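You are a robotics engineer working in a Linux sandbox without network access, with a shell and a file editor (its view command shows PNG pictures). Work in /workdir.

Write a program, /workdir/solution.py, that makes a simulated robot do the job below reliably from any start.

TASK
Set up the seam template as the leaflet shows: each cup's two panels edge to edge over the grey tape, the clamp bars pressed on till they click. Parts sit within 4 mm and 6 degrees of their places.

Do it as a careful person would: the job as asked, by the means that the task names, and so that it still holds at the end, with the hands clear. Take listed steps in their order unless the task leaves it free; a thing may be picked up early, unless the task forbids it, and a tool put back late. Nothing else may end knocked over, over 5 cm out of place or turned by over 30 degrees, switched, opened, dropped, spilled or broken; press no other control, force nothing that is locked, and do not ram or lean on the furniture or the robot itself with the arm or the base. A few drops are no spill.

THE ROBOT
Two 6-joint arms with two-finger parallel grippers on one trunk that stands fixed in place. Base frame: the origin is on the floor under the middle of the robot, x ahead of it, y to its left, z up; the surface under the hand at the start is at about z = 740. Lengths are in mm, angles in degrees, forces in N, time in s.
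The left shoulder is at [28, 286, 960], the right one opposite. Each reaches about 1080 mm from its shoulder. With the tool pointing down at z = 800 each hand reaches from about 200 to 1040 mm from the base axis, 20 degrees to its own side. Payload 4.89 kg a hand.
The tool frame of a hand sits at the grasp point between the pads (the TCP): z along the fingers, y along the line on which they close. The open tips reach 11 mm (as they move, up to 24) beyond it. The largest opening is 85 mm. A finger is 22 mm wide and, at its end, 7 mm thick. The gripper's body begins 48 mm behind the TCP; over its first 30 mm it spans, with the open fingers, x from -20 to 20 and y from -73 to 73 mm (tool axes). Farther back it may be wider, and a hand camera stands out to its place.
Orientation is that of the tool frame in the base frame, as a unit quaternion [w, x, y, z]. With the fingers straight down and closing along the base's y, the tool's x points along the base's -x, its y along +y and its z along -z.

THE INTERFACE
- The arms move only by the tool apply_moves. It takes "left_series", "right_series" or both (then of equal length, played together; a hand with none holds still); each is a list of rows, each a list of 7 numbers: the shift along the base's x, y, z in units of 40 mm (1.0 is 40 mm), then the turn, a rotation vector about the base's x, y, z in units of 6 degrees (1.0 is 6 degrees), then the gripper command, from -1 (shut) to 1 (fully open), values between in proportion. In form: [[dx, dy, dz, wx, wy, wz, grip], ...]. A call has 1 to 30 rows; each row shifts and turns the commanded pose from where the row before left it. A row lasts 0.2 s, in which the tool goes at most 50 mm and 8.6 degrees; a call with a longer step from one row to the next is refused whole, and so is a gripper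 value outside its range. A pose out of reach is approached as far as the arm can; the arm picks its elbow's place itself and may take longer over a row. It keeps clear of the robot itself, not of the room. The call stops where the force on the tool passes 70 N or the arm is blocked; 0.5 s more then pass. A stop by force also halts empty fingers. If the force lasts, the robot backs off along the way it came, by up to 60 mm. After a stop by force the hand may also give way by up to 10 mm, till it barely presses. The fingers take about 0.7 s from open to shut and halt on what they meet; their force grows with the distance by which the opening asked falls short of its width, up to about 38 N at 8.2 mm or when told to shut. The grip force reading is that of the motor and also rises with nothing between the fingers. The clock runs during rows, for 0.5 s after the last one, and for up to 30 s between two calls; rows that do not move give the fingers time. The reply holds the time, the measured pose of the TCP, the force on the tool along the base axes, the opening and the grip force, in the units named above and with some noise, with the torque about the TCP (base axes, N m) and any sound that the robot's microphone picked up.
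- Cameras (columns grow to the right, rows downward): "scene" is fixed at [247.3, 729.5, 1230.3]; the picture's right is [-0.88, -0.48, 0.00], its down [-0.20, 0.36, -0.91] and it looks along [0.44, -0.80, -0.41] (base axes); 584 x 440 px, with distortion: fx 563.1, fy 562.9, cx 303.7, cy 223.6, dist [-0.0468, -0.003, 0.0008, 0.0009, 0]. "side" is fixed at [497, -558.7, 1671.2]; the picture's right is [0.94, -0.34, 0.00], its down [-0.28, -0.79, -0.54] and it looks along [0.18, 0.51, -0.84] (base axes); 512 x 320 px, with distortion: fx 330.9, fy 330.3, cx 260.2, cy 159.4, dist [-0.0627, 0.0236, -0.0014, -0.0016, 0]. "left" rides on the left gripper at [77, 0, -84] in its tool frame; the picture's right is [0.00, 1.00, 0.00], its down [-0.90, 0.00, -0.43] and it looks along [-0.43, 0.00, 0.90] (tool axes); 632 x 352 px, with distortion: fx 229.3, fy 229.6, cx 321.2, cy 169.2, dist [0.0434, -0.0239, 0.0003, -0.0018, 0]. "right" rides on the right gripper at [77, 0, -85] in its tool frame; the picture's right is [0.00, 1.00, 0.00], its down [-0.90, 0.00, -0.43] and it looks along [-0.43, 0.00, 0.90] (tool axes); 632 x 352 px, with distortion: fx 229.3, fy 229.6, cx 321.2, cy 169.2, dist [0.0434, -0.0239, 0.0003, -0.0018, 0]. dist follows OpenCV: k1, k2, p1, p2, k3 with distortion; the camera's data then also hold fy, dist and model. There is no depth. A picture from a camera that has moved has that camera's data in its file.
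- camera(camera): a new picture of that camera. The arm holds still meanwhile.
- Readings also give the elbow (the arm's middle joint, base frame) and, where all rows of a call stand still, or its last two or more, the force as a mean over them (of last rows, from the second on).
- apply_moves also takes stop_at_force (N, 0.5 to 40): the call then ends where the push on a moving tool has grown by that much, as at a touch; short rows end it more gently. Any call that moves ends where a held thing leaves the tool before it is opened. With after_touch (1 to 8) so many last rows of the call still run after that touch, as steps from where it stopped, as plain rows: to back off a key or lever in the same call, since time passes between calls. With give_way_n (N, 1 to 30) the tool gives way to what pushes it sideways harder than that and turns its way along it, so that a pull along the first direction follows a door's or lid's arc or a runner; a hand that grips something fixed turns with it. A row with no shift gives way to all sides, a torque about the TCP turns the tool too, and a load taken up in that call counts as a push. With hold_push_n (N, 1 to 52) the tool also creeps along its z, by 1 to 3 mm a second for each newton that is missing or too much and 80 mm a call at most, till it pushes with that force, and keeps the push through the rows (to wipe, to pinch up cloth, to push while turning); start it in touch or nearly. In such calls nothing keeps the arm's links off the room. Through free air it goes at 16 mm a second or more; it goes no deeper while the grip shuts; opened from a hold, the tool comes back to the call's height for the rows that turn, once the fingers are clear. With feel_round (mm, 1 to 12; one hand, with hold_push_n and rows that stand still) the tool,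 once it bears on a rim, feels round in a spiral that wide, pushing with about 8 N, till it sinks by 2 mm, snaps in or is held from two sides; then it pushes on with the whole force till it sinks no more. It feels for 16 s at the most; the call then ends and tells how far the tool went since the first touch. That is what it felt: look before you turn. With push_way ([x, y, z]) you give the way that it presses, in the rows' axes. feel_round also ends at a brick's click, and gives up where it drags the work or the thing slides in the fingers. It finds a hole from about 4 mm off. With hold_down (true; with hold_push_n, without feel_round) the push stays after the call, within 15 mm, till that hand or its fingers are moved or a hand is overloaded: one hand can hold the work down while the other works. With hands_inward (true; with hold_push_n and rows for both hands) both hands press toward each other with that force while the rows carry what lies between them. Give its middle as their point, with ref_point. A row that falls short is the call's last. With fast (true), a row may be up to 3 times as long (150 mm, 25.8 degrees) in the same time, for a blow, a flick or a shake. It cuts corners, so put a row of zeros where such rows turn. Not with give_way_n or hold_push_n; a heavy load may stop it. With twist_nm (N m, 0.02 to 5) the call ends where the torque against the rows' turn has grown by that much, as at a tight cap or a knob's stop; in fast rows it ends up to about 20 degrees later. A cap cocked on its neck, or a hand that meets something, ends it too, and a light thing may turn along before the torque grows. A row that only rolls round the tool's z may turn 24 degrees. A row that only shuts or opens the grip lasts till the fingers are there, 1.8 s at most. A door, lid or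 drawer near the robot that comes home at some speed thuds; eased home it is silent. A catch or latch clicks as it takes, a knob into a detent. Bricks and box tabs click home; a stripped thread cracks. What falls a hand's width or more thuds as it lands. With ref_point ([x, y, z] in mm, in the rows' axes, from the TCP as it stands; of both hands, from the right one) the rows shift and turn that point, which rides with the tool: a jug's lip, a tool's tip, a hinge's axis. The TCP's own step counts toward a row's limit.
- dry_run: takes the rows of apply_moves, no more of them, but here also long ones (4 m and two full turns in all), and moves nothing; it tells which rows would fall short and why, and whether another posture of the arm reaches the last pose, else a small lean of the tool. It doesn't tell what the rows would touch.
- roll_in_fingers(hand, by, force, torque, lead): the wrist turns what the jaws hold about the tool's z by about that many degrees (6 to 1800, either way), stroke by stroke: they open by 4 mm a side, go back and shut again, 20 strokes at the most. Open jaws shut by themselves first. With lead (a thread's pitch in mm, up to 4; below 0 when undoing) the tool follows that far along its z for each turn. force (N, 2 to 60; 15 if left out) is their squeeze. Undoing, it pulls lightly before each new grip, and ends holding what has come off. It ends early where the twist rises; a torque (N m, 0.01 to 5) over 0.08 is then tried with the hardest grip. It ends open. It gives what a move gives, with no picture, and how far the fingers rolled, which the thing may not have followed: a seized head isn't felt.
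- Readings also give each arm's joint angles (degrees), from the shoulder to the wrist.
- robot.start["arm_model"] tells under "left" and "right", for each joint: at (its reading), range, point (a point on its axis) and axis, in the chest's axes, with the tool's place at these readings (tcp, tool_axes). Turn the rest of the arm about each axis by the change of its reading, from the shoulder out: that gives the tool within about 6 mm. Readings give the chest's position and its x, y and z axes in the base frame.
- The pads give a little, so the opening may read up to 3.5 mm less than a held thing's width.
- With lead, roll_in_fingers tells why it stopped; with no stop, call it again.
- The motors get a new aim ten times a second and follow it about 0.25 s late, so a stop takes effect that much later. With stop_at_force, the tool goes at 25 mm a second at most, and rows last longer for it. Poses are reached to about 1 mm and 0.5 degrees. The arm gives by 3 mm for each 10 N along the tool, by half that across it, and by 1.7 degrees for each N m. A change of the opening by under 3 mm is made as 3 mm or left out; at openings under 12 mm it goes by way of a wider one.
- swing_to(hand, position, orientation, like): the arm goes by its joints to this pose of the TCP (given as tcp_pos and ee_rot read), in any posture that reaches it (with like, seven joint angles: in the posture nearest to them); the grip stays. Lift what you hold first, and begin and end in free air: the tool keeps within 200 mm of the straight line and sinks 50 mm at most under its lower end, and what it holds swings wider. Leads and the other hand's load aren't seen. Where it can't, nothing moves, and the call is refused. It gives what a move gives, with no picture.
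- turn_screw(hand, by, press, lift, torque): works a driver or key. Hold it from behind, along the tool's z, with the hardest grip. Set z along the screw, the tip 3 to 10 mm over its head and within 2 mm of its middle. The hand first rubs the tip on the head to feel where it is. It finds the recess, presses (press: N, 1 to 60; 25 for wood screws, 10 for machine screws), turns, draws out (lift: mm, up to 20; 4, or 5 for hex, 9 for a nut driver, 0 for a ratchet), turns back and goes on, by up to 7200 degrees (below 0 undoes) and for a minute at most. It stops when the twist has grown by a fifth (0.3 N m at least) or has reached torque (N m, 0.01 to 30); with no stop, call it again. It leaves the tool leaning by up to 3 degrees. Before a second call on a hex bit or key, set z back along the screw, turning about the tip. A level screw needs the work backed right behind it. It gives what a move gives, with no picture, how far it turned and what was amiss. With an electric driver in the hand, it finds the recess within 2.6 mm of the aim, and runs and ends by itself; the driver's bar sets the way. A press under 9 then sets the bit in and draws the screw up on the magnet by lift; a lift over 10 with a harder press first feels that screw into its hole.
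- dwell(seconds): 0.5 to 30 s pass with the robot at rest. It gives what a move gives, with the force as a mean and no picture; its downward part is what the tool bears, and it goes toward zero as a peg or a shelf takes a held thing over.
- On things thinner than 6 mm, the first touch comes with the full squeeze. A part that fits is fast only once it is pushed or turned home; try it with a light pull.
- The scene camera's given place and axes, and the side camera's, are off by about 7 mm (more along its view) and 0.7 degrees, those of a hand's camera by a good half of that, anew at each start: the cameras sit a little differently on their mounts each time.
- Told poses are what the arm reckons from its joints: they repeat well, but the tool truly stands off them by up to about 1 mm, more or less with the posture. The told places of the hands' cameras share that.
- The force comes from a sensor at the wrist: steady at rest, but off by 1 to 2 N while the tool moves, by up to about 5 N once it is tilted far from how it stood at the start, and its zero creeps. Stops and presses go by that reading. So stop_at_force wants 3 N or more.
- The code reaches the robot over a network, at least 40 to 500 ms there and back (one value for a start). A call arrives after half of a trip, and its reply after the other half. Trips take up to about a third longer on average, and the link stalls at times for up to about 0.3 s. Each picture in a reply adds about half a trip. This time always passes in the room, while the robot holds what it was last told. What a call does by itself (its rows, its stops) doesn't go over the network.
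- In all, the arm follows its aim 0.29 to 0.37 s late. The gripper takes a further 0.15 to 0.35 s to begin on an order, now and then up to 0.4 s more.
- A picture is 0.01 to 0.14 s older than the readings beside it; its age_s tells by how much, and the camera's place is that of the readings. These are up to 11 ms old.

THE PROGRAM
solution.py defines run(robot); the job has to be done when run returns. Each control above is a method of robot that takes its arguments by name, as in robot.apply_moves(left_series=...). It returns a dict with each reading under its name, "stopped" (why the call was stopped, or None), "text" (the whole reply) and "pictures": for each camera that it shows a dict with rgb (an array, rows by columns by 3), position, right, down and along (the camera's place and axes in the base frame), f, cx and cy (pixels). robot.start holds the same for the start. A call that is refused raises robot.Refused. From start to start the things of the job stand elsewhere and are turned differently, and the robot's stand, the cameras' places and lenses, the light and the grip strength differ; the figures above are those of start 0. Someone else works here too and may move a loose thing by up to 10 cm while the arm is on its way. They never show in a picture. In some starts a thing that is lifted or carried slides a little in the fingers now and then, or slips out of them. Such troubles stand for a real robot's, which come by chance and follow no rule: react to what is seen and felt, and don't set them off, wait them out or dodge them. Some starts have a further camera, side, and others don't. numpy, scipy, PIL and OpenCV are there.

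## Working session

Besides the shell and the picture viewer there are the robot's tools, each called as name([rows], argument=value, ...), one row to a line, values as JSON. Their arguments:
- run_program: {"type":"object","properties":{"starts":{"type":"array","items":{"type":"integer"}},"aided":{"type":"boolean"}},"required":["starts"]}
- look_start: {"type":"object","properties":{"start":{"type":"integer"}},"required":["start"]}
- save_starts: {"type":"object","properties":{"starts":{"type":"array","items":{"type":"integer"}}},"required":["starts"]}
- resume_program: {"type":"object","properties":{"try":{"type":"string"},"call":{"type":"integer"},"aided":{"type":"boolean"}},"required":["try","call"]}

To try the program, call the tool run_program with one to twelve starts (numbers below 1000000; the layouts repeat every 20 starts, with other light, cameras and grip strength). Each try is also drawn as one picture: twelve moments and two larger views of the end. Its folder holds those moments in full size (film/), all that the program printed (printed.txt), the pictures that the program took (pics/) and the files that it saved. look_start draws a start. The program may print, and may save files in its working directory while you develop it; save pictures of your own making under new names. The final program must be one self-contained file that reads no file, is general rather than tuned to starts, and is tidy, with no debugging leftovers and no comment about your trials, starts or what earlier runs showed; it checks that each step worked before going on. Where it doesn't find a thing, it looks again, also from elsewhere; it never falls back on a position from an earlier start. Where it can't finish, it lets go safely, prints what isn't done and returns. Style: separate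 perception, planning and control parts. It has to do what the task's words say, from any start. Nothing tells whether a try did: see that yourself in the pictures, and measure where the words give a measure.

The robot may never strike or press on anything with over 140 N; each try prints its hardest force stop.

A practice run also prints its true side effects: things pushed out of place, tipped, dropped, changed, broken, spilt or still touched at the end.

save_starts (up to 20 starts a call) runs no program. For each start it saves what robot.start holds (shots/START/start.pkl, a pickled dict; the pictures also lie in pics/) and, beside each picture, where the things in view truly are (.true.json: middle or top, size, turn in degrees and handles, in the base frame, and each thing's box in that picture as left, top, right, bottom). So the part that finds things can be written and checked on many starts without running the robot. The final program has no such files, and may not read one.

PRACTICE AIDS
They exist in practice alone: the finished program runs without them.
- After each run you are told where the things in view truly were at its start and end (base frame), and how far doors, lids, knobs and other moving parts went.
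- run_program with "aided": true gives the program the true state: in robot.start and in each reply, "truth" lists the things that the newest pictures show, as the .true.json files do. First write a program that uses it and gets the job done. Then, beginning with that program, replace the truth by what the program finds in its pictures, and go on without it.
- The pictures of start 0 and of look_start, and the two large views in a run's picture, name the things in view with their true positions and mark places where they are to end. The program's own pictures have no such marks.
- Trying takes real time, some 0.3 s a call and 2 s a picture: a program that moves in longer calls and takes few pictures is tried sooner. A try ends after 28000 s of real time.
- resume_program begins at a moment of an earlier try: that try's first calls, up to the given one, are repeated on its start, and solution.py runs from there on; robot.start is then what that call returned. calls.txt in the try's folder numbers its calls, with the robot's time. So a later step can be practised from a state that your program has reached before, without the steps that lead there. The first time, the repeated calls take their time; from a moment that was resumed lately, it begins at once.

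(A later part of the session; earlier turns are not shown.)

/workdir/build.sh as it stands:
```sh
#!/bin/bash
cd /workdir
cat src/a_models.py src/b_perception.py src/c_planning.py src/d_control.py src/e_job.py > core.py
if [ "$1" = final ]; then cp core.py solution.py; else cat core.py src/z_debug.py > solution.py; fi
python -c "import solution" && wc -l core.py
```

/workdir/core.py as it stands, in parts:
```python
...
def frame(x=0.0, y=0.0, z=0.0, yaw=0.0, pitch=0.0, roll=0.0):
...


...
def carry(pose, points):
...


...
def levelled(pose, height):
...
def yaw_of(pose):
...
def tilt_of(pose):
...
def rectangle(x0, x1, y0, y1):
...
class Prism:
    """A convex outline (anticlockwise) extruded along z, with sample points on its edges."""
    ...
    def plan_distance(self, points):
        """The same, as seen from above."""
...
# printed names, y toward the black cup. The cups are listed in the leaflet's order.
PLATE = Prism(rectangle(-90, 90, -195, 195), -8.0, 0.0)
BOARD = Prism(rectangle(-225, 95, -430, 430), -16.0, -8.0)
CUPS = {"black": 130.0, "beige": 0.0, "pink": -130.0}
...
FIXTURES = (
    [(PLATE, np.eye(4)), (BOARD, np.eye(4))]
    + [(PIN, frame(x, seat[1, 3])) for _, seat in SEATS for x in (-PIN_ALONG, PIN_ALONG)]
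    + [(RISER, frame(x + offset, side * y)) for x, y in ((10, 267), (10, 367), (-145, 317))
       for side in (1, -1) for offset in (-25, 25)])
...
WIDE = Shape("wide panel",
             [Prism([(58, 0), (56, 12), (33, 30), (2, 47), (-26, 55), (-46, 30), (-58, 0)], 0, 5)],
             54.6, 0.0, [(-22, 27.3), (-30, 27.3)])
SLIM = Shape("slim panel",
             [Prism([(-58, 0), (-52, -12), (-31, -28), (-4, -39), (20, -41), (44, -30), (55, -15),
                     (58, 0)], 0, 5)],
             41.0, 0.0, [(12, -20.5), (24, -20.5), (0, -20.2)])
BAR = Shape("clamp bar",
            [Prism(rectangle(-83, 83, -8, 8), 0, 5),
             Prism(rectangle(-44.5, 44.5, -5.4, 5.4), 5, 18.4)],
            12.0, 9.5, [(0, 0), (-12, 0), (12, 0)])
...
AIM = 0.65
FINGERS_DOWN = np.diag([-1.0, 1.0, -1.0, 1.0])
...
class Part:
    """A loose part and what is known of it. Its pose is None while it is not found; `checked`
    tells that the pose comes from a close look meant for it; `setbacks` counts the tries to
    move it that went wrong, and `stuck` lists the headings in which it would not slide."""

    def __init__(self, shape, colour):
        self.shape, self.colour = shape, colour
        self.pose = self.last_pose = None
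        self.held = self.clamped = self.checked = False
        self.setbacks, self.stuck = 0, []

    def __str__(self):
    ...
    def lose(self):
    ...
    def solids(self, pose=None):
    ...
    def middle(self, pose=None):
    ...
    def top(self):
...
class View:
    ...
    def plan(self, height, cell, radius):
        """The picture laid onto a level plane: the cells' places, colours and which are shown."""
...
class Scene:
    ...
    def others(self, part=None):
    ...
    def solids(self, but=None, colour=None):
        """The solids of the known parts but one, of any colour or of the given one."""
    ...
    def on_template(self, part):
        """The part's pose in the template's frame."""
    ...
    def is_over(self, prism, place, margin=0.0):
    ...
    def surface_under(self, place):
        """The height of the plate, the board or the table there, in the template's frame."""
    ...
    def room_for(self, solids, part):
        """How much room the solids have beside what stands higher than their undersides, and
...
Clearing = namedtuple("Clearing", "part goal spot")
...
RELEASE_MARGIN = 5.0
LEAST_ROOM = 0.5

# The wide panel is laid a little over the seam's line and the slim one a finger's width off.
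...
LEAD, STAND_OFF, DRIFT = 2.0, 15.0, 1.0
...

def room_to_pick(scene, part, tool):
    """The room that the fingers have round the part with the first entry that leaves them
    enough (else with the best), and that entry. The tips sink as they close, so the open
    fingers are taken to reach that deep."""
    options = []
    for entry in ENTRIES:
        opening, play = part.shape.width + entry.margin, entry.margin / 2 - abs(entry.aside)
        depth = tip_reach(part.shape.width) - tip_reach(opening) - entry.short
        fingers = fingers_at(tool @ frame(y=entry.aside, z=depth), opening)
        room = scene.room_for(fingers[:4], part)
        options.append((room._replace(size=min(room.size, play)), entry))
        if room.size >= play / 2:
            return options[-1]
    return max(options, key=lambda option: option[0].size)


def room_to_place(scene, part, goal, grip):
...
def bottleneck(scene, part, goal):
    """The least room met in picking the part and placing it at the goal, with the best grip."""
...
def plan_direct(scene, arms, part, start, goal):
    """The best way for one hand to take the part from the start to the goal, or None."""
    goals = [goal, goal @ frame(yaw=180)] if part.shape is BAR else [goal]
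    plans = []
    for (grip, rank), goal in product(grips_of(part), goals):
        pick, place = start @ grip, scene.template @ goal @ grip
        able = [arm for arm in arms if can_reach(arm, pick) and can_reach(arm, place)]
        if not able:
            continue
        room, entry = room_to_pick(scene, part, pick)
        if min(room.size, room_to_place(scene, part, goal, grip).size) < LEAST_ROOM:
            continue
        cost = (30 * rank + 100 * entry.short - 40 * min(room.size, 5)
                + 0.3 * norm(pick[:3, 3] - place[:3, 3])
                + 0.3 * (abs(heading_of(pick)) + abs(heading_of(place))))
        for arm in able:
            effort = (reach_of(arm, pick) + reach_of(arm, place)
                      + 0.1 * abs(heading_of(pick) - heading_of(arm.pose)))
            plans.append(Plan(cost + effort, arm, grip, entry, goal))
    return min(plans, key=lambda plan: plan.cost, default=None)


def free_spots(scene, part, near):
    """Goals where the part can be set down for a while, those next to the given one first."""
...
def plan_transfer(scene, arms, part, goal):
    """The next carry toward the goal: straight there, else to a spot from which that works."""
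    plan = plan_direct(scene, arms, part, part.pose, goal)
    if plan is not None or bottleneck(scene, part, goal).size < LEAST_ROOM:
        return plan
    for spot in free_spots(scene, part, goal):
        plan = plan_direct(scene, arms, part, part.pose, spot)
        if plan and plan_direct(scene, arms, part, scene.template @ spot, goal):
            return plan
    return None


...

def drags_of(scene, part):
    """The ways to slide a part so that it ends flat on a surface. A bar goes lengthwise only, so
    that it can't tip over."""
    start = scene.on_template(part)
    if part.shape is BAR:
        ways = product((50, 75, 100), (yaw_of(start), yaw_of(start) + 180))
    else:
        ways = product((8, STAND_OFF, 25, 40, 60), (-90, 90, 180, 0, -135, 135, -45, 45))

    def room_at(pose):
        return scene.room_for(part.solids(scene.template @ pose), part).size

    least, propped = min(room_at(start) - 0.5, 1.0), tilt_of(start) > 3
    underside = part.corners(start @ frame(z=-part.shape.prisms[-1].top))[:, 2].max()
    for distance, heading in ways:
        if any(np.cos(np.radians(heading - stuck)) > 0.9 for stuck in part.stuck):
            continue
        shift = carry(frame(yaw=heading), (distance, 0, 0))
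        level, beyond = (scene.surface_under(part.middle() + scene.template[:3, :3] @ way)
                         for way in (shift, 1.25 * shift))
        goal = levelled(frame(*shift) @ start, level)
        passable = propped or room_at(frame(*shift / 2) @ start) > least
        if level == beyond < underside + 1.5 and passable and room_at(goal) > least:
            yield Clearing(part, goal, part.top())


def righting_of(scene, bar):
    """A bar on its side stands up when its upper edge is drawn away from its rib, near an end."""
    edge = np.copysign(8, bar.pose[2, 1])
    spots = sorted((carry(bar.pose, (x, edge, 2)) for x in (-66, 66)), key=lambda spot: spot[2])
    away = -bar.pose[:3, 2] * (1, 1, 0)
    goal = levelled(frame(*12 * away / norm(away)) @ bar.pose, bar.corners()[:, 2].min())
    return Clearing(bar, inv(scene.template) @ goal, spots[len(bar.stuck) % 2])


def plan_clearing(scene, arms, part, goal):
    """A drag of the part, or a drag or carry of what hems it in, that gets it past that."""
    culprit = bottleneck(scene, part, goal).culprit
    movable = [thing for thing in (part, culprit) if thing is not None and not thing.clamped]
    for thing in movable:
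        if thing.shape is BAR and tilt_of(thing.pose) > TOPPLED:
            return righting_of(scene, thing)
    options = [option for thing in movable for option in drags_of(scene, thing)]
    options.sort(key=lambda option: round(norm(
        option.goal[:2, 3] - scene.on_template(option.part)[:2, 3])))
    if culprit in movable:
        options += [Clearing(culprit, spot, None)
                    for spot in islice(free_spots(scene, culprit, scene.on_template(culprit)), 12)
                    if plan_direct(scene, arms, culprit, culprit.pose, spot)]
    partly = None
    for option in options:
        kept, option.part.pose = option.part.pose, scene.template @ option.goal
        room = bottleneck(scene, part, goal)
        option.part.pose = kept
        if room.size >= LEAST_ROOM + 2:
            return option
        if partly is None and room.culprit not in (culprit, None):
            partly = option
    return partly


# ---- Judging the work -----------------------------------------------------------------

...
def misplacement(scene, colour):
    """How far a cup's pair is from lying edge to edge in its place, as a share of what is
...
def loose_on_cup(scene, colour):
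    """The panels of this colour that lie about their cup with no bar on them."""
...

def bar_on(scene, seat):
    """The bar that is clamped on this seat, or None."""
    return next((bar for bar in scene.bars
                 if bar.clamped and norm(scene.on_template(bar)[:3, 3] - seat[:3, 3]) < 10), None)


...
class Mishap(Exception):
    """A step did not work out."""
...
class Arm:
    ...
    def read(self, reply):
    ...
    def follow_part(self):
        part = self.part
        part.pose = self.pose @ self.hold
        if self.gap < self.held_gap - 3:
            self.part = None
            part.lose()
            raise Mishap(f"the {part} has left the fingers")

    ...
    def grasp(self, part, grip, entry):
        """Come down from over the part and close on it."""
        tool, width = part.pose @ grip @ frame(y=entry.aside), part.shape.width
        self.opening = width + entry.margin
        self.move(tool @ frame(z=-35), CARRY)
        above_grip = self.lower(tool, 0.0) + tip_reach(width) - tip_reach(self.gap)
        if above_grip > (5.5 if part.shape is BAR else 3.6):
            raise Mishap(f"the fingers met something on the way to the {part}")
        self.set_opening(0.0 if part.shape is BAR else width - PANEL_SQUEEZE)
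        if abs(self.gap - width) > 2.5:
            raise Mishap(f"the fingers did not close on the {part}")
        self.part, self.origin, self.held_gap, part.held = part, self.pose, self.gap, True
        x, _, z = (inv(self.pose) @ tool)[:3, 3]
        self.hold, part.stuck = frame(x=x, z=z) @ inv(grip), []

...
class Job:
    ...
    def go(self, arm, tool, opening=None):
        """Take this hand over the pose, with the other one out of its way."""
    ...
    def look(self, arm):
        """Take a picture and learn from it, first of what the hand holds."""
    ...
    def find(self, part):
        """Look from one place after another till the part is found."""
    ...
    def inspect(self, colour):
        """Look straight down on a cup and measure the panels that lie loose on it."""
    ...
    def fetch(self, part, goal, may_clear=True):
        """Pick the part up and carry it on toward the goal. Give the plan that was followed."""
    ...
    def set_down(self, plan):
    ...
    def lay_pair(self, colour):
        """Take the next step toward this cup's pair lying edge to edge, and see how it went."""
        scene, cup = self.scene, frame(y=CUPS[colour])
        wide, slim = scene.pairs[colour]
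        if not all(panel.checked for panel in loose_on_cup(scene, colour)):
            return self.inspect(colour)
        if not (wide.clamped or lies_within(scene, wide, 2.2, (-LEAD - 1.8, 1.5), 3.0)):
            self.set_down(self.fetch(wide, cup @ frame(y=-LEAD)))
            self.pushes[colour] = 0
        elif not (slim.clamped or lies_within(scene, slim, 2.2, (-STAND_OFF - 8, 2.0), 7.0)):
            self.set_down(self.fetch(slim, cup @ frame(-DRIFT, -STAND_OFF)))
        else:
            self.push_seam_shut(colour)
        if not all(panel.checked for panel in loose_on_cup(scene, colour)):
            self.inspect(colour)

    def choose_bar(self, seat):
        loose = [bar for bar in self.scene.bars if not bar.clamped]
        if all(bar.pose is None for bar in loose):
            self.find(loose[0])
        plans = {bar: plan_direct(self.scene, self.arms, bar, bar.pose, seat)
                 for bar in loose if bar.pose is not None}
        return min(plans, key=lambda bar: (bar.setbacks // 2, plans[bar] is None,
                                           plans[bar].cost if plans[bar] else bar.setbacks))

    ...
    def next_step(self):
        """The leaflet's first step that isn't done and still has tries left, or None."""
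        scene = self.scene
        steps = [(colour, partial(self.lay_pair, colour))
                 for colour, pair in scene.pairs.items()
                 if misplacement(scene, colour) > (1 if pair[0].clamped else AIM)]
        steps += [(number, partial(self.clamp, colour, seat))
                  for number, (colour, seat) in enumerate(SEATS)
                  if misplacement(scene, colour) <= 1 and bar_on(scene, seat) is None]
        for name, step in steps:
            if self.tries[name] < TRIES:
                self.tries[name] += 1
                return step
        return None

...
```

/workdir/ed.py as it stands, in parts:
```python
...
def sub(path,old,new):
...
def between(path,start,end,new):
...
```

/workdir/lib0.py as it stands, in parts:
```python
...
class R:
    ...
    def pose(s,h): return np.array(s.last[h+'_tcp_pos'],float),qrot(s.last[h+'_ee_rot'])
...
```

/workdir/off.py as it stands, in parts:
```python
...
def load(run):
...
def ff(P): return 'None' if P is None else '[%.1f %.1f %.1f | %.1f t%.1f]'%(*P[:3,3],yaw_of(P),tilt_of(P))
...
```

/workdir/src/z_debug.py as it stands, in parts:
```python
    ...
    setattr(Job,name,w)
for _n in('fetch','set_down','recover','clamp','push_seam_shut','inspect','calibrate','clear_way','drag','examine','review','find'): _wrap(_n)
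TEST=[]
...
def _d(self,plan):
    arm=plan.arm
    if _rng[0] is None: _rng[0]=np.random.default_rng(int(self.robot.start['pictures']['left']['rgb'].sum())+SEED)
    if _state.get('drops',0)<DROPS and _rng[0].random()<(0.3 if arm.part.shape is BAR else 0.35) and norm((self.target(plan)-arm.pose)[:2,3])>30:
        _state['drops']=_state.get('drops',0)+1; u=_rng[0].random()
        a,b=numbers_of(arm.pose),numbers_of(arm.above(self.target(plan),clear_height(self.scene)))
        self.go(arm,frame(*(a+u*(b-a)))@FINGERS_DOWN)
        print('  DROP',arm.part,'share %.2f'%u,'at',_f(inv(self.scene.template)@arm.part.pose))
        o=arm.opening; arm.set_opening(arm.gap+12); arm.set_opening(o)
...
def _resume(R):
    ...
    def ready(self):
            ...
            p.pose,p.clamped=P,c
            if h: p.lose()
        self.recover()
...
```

View /workdir/tmp/a.png

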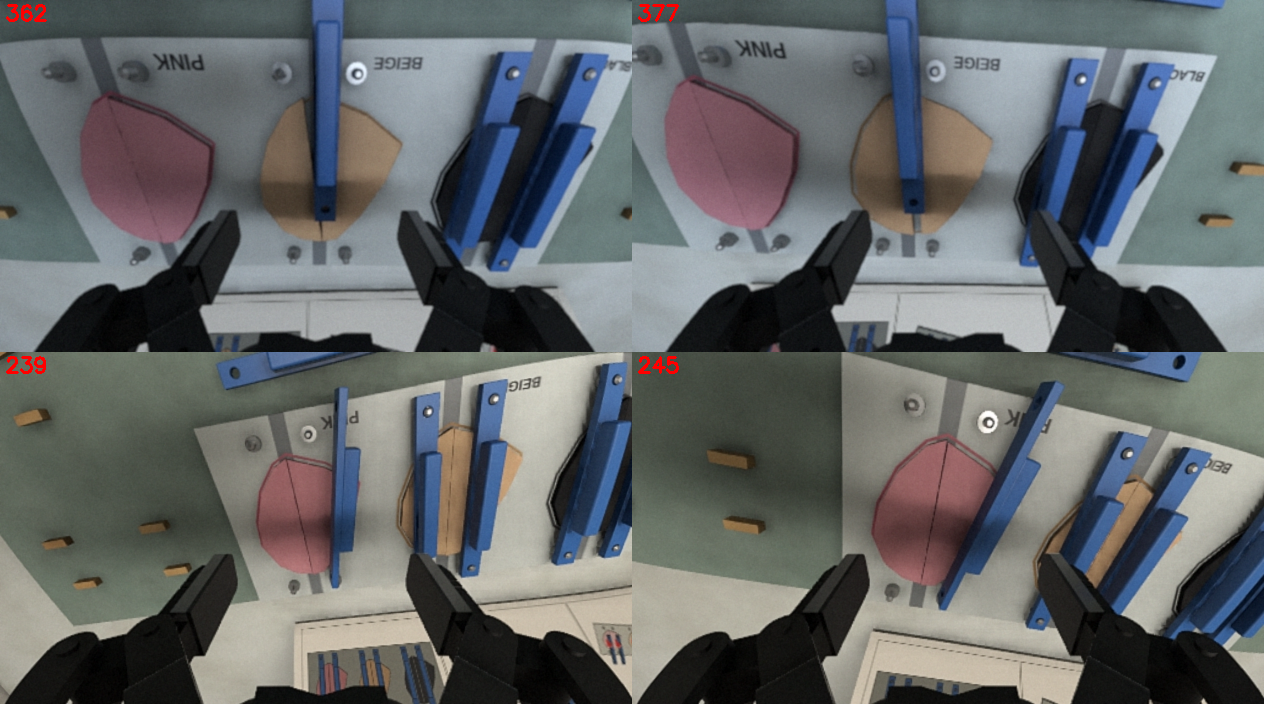

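```bash
cd /workdir && rm -rf src_v4 && cp -r src src_v4 && cat ed.py && cat off.py | head -40 && cat > e2.py <<'EOF'
from ed import *
sub(A,'PLATE = Prism(rectangle(-90, 90, -195, 195), -8.0, 0.0)','PLATE = Prism(rectangle(-90, 90, -195, 195), -16.0, 0.0)')
sub(A,'''tells that the pose comes from a close look meant for it; `setbacks` counts the tries to
    move it that went wrong, and `stuck` lists the headings in which it would not slide."""''',
'''tells that the pose comes from a close look meant for it, `dropped` that it lies where it
    fell; `setbacks` counts the tries to move it that went wrong, and `stuck` lists the headings
    in which it would not slide."""''')
sub(A,'''        self.held = self.clamped = self.checked = False
        self.setbacks, self.stuck = 0, []''','''        self.held = self.clamped = self.checked = self.dropped = False
        self.setbacks, self.stuck = 0, []''')
sub(D,'''            self.part = None
            part.lose()
''','''            self.part, part.dropped = None, True
            part.lose()
''')
sub(D,'''        if above_grip > (5.5 if part.shape is BAR else 3.6):''','''        if above_grip > 5.5:''')
sub(D,'''        self.hold, part.stuck = frame(x=x, z=z) @ inv(grip), []''','''        self.hold, part.dropped, part.stuck = frame(x=x, z=z) @ inv(grip), False, []''')
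between(C,'def drags_of(scene, part):','def righting_of','''def drags_of(scene, part):
    """The ways to slide a part: so that it ends flat on a surface, or, if it is propped up, as it
    lies. A bar goes lengthwise only, so that it can't tip over."""
    start = scene.on_template(part)
    if part.shape is BAR:
        ways = product((50, 75, 100), (yaw_of(start), yaw_of(start) + 180))
    else:
        ways = product((8, STAND_OFF, 25, 40, 60, 100), (-90, 90, 180, 0, -135, 135, -45, 45))

    def room_at(pose):
        return scene.room_for(part.solids(scene.template @ pose), part).size

    propped = tilt_of(start) > 3
    least = min(room_at(start) - (3.0 if propped else 0.5), 1.0)
    for distance, heading in ways:
        shift = carry(frame(yaw=heading), (distance, 0, 0))
        slid = frame(*shift) @ start
        if (any(np.cos(np.radians(heading - stuck)) > 0.9 for stuck in part.stuck)
                or min(room_at(frame(*shift / 2) @ start), room_at(slid)) <= least):
            continue
        level, beyond = (scene.surface_under(part.middle() + scene.template[:3, :3] @ way)
                         for way in (shift, 1.25 * shift))
        if level == beyond and room_at(levelled(slid, level)) > max(least, -1.0):
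            yield Clearing(part, levelled(slid, level), part.top())
        elif propped and distance <= 25:
            yield Clearing(part, slid, part.top())


''')
sub(C,'''def room_to_pick(scene, part, tool):''','''def room_wanted(part):
    """After every third setback, a tight grip on the part isn't tried; it is freed first."""
    return GOOD_ROOM if part.setbacks % 3 == 2 else LEAST_ROOM


def room_to_pick(scene, part, tool):''')
sub(C,'LEAST_ROOM = 0.5\n','LEAST_ROOM, GOOD_ROOM = 0.5, 2.5\n')
sub(C,'''        if min(room.size, room_to_place(scene, part, goal, grip).size) < LEAST_ROOM:
''','''        if room.size < room_wanted(part) or room_to_place(scene, part, goal, grip).size < LEAST_ROOM:
''')
sub(C,'bottleneck(scene, part, goal).size < LEAST_ROOM:','bottleneck(scene, part, goal).size < room_wanted(part):')
sub(C,'if room.size >= LEAST_ROOM + 2:','if room.size >= GOOD_ROOM:')
sub(C,'''def bar_on(scene, seat):''','''def is_settled(scene, colour):
    """Whether a close look has shown this cup's pair lying well."""
    good = 1 if scene.pairs[colour][0].clamped else AIM
    return (misplacement(scene, colour) <= good
            and all(panel.checked for panel in loose_on_cup(scene, colour)))


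def is_astray(scene, bar):
    """Whether a loose bar lies over the plate, or may have fallen onto it."""
    if bar.pose is None:
        return bar.dropped
    places = carry(bar.pose, BAR.prisms[0].points)
    return not bar.clamped and scene.is_over(PLATE, places, -10.0).any()


def bar_on(scene, seat):''')
sub(E,'''        if not all(panel.checked for panel in loose_on_cup(scene, colour)):
            return self.inspect(colour)
        if not (wide''','''        for panel in (wide, slim):
            if panel.pose is None:
                return self.find(panel)
        if not all(panel.checked for panel in loose_on_cup(scene, colour)):
            return self.inspect(colour)
        if not (wide''')
sub(E,'''    def choose_bar(self, seat):''','''    def put_away(self, bar):
        """Take a stray bar off the plate; the panels that it may have moved need a new look."""
        scene = self.scene
        self.find(bar)
        if is_astray(scene, bar):
            for part in scene.others(bar):
                part.checked = False
            spot = next(free_spots(scene, bar, scene.on_template(bar)), None)
            if spot is None:
                raise Mishap("there is no room to put a stray bar down")
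            self.set_down(self.fetch(bar, spot))

    def choose_bar(self, seat):''')
between(E,'''        """The leaflet's first step that''','''        steps += [(number''','''        """The leaflet's first step that isn't done and still has tries left, or None. What has
        been dropped comes before all else, as it may lie on other parts."""
        scene = self.scene
        colours = sorted(CUPS, key=lambda cup: not any(part.dropped for part in scene.pairs[cup]))
        steps = [(bar, partial(self.put_away, bar)) for bar in scene.bars if is_astray(scene, bar)]
        steps += [(colour, partial(self.lay_pair, colour))
                  for colour in colours if not is_settled(scene, colour)]
''')
sub(Z,"'review','find')","'review','find','put_away')")
sub(Z,"            if h: p.lose()","            if h: p.lose(); p.dropped=True")
EOF
python e2.py && ./build.sh
```

```text
A,B,C,D,E,Z=['/workdir/src/'+n for n in('a_models.py','b_perception.py','c_planning.py','d_control.py','e_job.py','z_debug.py')]
def sub(path,old,new):
    s=open(path).read(); assert s.count(old)==1,(path,s.count(old),old); open(path,'w').write(s.replace(old,new))
def between(path,start,end,new):
    s=open(path).read(); a=s.index(start); b=s.index(end,a); open(path,'w').write(s[:a]+new+s[b:])
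import importlib,json,pickle,glob,sys
from core import *
import core
np.set_printoptions(precision=2,suppress=True,linewidth=200)
def load(run):
    d=glob.glob(f'runs/{run:03d}_*')[0] if isinstance(run,int) else 'runs/'+run; out={}
    fs=sorted((f[:-4] for f in glob.glob(d+'/pics/*.png') if '/000_' not in f),key=lambda f:int(f.split('/')[-1].split('_')[0]))
    for e,f in zip(pickle.load(open(d+'/log.pkl','rb')),fs):
        assert f.endswith(e['side']); e['base']=f
        if e['n']>0: out[e['n']]=e
    return out
def view(e,cam=None):
    p=json.load(open(e['base']+'.json')); p['rgb']=cv2.imread(e['base']+'.png')[:,:,::-1].copy()
    c=Camera.__new__(Camera); vars(c).update(cam or e['cam']); return View(p,c,e['gap'],e.get('rise',0))
def scene(e):
    s=Scene(); s.template=e['template']
    for p,(P,h,c) in zip(s.parts,e['parts']): p.pose,p.held,p.clamped=P,h,c
    return s
def ff(P): return 'None' if P is None else '[%.1f %.1f %.1f | %.1f t%.1f]'%(*P[:3,3],yaw_of(P),tilt_of(P))
def crop(v,part,pose,fit=None,Z=4,pad=10):
    im=cv2.resize((np.clip(v.rgb,0,1.2)**.7*220).astype(np.uint8)[:,:,::-1],None,fx=Z,fy=Z,interpolation=cv2.INTER_CUBIC)
    pts=silhouette(part.shape.prisms,carry(inv(pose),v.pose[:3,3]))[0]; px=v.project(carry(pose,pts))
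    for q in px: cv2.circle(im,tuple(np.int32((q+.5)*Z)),1,(0,255,0),-1)
    if fit is not None:
        for q in fit.edges[0].pixels: cv2.circle(im,tuple(np.int32((q+.5)*Z)),2,(0,0,255),-1)
    a=np.maximum(np.int32((px.min(0)-pad)*Z),0); b=np.int32((px.max(0)+pad)*Z)
    return im[a[1]:b[1],a[0]:b[0]]
def save(ims,name='tmp/a.png',nc=99):
    rows=[]
    for k in range(0,len(ims),nc):
        r=ims[k:k+nc]; H=max(i.shape[0] for i in r); rows.append(np.hstack([np.pad(i,((0,H-i.shape[0]),(0,4),(0,0))) for i in r]))
    W=max(r.shape[1] for r in rows); cv2.imwrite(name,np.vstack([np.pad(r,((0,4),(0,W-r.shape[1]),(0,0))) for r in rows]))
def tposes(e,shape):
    out=[]
    for t in e['truth']:
        if t['name'].split()[0]==shape.name.split()[0]:
            o=shape.prisms[0].outline; c=(o.min(0)+o.max(0))/2
            out.append(frame(*t['centre'][:2],t['foot_top_z'][0],t['yaw']+90)@frame(-c[0],-c[1]))
    return out
1838 core.py
```

```bash
cd /workdir && cat > t24.py <<'EOF'
from off import *
import time
class FA:
    def __init__(s,sign): s.base=np.array([60,420*sign,960.]); s.pose=frame(600,200*sign,900)@FINGERS_DOWN; s.sign=sign
arms=[FA(1),FA(-1)]
L=load('019_start42'); e=L[46]
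def rest(shape,x,y,yaw):
    # lowest centre of mass over a grid of rolls and pitches
    pr=shape.prisms[0]; o=pr.outline; g=np.array([(a,b,0) for a in np.arange(-58,58.1,2) for b in np.arange(-42,56,1.)]); g=np.vstack([g[pr.plan_distance(g)<=0],pr.points[pr.points[:,2]==0]])
    M=cv2.moments(np.float32(o)); c=np.array([M['m10']/M['m00'],M['m01']/M['m00'],0])
    W=carry(frame(x,y,0,yaw),g); h=np.full(len(W),-8.)
    for p,pl in FIXTURES: h=np.where(p.plan_distance(carry(inv(pl),W))<=0,np.maximum(h,p.top),h)
    from scipy.optimize import linprog
    r=linprog([c[0],c[1],1],A_ub=-np.c_[g[:,:2],np.ones(len(g))],b_ub=-h,bounds=[(None,None)]*3).x
    return frame(x,y,r[2],yaw,-np.degrees(np.arctan(r[0])),np.degrees(np.arctan(r[1])))
for idx,shape,ys in((0,WIDE,range(172,240,5)),(1,SLIM,range(-172,-240,-6))):
  for y in ys:
    s=scene(e); part=s.parts[idx]; s.parts[0].pose=None; part.pose=s.template@rest(shape,5,y,0.5); goal=frame(y=128 if idx==0 else 115)
    t0=time.time(); out=[ff(s.on_template(part))]
    for k in range(3):
        p=plan_transfer(s,arms,part,goal)
        if p: out.append('grip %s %s room %.1f'%(p.grip[:2,3],tuple(p.entry),room_to_pick(s,part,part.pose@p.grip)[0].size)); break
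        c=plan_clearing(s,arms,part,goal)
        if not c: out.append('NONE'); break
        out.append('drag %s -> %s'%(c.part,ff(c.goal))); q=c.goal
        c.part.pose=s.template@rest(shape,q[0,3],q[1,3],yaw_of(q))
    print(*out,'%.1fs'%(time.time()-t0))
EOF
python t24.py
```

```text
[5.0 172.0 0.0 | 0.5 t0.0] grip [-22.   27.3] (16, 0, 0.0) room 8.0 0.0s
[5.0 177.0 4.0 | 0.5 t12.4] grip [-22.   27.3] (16, 0, 1.8) room 4.6 0.0s
[5.0 182.0 2.5 | 0.5 t11.1] grip [-22.   27.3] (10, -3.5, 0.0) room 1.5 0.0s
[5.0 187.0 1.4 | 0.5 t9.8] grip [-22.   27.3] (10, -3.5, 0.0) room 1.5 0.0s
[5.0 192.0 0.5 | 0.5 t8.9] drag black wide panel -> [5.0 184.0 0.5 | 0.5 t8.9] grip [-22.   27.3] (10, -3.5, 0.0) room 1.5 0.2s
[5.0 197.0 -8.0 | 0.5 t0.0] drag black wide panel -> [-95.0 197.0 -8.0 | 0.5 t0.0] drag black wide panel -> [-95.0 205.0 -8.0 | 0.5 t0.0] grip [-22.   27.3] (10, 0, 0.0) room 3.5 0.9s
[5.0 202.0 -8.0 | 0.5 t8.5] drag black wide panel -> [5.0 217.0 -8.0 | 0.5 t8.5] grip [-22.   27.3] (10, 0, 1.8) room 4.9 0.4s
[5.0 207.0 -8.0 | 0.5 t9.3] grip [-22.   27.3] (10, 3.5, 1.8) room 0.5 0.0s
[5.0 212.0 -8.0 | 0.5 t10.3] grip [-22.   27.3] (10, 3.5, 0.0) room 1.5 0.0s
[5.0 217.0 -8.0 | 0.5 t11.6] grip [-22.   27.3] (10, 0, 1.8) room 4.9 0.0s
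[5.0 222.0 -8.0 | 0.5 t13.4] grip [-22.   27.3] (10, 0, 1.8) room 5.0 0.0s
[5.0 227.0 -7.7 | 0.5 t15.1] grip [-22.   27.3] (10, 0, 1.8) room 5.0 0.0s
[5.0 232.0 -7.6 | 0.5 t17.9] grip [-22.   27.3] (6, 0, 1.8) room 3.0 0.0s
[5.0 237.0 0.0 | 0.5 t0.0] grip [-22.   27.3] (16, 0, 0.0) room 8.0 0.0s
[5.0 -172.0 0.0 | 0.5 t0.0] grip [ 12.  -20.5] (16, 0, 0.0) room 8.0 0.0s
[5.0 -178.0 0.0 | 0.5 t0.0] grip [ 12.  -20.5] (16, 0, 0.0) room 8.0 0.0s
[5.0 -184.0 3.0 | 0.5 t15.0] grip [ 12.  -20.5] (10, 0, 1.8) room 5.0 0.0s
[5.0 -190.0 1.1 | 0.5 t12.7] grip [ 12.  -20.5] (10, 0, 1.8) room 3.5 0.0s
[5.0 -196.0 -8.0 | 0.5 t0.0] drag black slim panel -> [5.0 -204.0 -8.0 | 0.5 t0.0] NONE 1.6s
[5.0 -202.0 -8.0 | 0.5 t0.0] drag black slim panel -> [-0.7 -207.7 -8.0 | 0.5 t0.0] NONE 1.4s
[5.0 -208.0 -8.0 | 0.5 t0.0] NONE 0.8s
[5.0 -214.0 -8.0 | 0.5 t0.0] drag pink slim panel -> [9.8 -291.3 -8.0 | -0.0 t0.0] grip [  0.  -20.2] (10, 0, 0.0) room 5.0 0.5s
[5.0 -220.0 -8.0 | 0.5 t12.5] grip [ 12.  -20.5] (16, 0, 1.8) room 4.9 0.0s
[5.0 -226.0 -8.0 | 0.5 t15.4] grip [ 12.  -20.5] (10, 0, 1.8) room 5.0 0.0s
[5.0 -232.0 -7.6 | 0.5 t18.1] grip [ 12.  -20.5] (6, 0, 1.8) room 3.0 0.0s
[5.0 -238.0 -7.5 | 0.5 t23.4] grip [ 12.  -20.5] (10, -3.5, 1.8) room 1.5 0.0s
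```

```bash
cd /workdir && cat > t25.py <<'EOF'
exec(open('t24.py').read().split('for idx')[0])
s=scene(e); part=s.parts[1]; s.parts[0].pose=None; part.pose=s.template@rest(SLIM,5,-208,0.5); goal=frame(y=115)
for p in s.others(): print(p,ff(s.on_template(p)))
for o in drags_of(s,part):
    k=part.pose; part.pose=s.template@o.goal; r=bottleneck(s,part,goal); print(ff(o.goal),'%.1f'%r.size,r.culprit); part.pose=k
EOF
python t25.py
```

```text
black slim panel [5.0 -208.0 -8.0 | 0.5 t0.0]
beige wide panel [9.4 342.1 0.0 | 0.0 t0.0]
beige slim panel [-144.9 -300.6 0.0 | -0.3 t0.0]
pink wide panel [-145.7 292.2 0.0 | -0.0 t0.0]
pink slim panel [9.8 -251.3 -0.0 | -0.0 t0.0]
clamp bar [-164.4 -107.5 -8.0 | 90.3 t0.0]
clamp bar [-121.7 -107.7 -8.0 | 90.1 t0.0]
clamp bar [-121.8 105.1 -8.0 | 90.1 t0.0]
clamp bar [-164.8 105.1 -8.0 | 90.1 t0.0]
clamp bar [-207.1 105.1 -8.0 | 90.1 t0.0]
clamp bar [-206.7 -105.4 -8.0 | 90.2 t0.0]
[5.0 -200.0 -8.0 | 0.5 t0.0] -4.0 None
[-3.0 -208.0 -8.0 | 0.5 t0.0] -1.4 pink slim panel
[13.0 -208.0 -8.0 | 0.5 t0.0] -1.4 pink slim panel
[-0.7 -213.7 -8.0 | 0.5 t0.0] -1.8 pink slim panel
[-0.7 -202.3 -8.0 | 0.5 t0.0] -2.1 None
[10.7 -202.3 -8.0 | 0.5 t0.0] -2.3 None
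[-10.0 -208.0 -8.0 | 0.5 t0.0] -1.4 pink slim panel
[20.0 -208.0 -8.0 | 0.5 t0.0] -1.4 pink slim panel
[-5.6 -197.4 -8.0 | 0.5 t0.0] -6.2 None
[15.6 -197.4 -8.0 | 0.5 t0.0] -6.2 None
[-20.0 -208.0 -8.0 | 0.5 t0.0] -1.4 pink slim panel
[30.0 -208.0 -8.0 | 0.5 t0.0] -1.4 pink slim panel
[-35.0 -208.0 -8.0 | 0.5 t0.0] -1.4 pink slim panel
[45.0 -208.0 -8.0 | 0.5 t0.0] -1.9 pink slim panel
[-55.0 -208.0 -8.0 | 0.5 t0.0] -1.2 pink slim panel
[65.0 -208.0 -8.0 | 0.5 t0.0] 1.7 None
[-95.0 -208.0 -8.0 | 0.5 t0.0] 1.6 None
```

```bash
cd /workdir && cat > e2.py <<'EOF'
from ed import *
sub(C,'(8, STAND_OFF, 25, 40, 60, 100)','(8, STAND_OFF, 25, 40, 60, 90, 120)')
sub(C,'''    culprit = bottleneck(scene, part, goal).culprit
    movable''','''    present, culprit = bottleneck(scene, part, goal)
    movable''')
between(C,'    partly = None\n','# ---- Judging','''    helpful = []
    for option in options:
        kept, option.part.pose = option.part.pose, scene.template @ option.goal
        room = bottleneck(scene, part, goal)
        option.part.pose = kept
        if room.size >= GOOD_ROOM:
            return option
        if room.size > present + 1 or room.culprit not in (culprit, None):
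            helpful.append((room.size, option))
    return max(helpful, key=lambda rated: rated[0], default=(None, None))[1]


''')
sub(C,'that gets it past that."""','that gets it past that; else the\n    one that helps the most, or None."""')
EOF
python e2.py && ./build.sh && python t24.py | grep drag
```

```text
1839 core.py
[5.0 192.0 0.5 | 0.5 t8.9] drag black wide panel -> [5.0 184.0 0.5 | 0.5 t8.9] grip [-22.   27.3] (10, -3.5, 0.0) room 1.5 0.3s
[5.0 197.0 -8.0 | 0.5 t0.0] drag black wide panel -> [-115.0 197.0 -8.0 | 0.5 t0.0] grip [-30.   27.3] (10, 3.5, 0.0) room 0.9 0.5s
[5.0 202.0 -8.0 | 0.5 t8.5] drag black wide panel -> [5.0 217.0 -8.0 | 0.5 t8.5] grip [-22.   27.3] (10, 0, 1.8) room 4.9 0.4s
[5.0 -196.0 -8.0 | 0.5 t0.0] drag black slim panel -> [-115.0 -196.0 -8.0 | 0.5 t0.0] drag black slim panel -> [-115.0 -211.0 -8.0 | 0.5 t0.0] grip [  0.  -20.2] (16, 0, 0.0) room 4.1 1.6s
[5.0 -202.0 -8.0 | 0.5 t0.0] drag black slim panel -> [-115.0 -202.0 -8.0 | 0.5 t0.0] grip [ 12.  -20.5] (10, -3.5, 0.0) room 1.5 0.9s
[5.0 -208.0 -8.0 | 0.5 t0.0] drag black slim panel -> [-115.0 -208.0 -8.0 | 0.5 t0.0] grip [  0.  -20.2] (10, 0, 0.0) room 4.1 1.2s
[5.0 -214.0 -8.0 | 0.5 t0.0] drag pink slim panel -> [9.8 -291.3 -8.0 | -0.0 t0.0] grip [  0.  -20.2] (10, 0, 0.0) room 5.0 0.8s
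```

```bash
cd /workdir && cat > e2.py <<'EOF'
from ed import *
sub(Z,'''        self.go(arm,frame(*(a+u*(b-a)))@FINGERS_DOWN)
''','''        if HARD and arm.part.shape is BAR: u=0.55+0.45*u
        elif HARD:
            y0,y1=self.scene.on_template(arm.part)[1,3],plan.goal[1,3]; want=np.sign(y0)*(180+40*u)
            if abs(y0)>235 and 0<(want-y0)/(y1-y0)<1: u=(want-y0)/(y1-y0)
        self.go(arm,frame(*(a+u*(b-a)))@FINGERS_DOWN)
''')
sub(Z,'SEED=0','SEED=0; HARD=1')
sub(Z,"(0.3 if arm.part.shape is BAR else 0.35)","(0.3 if arm.part.shape is BAR else 0.5)")
EOF
python e2.py && ./build.sh
```

```text
1839 core.py
```

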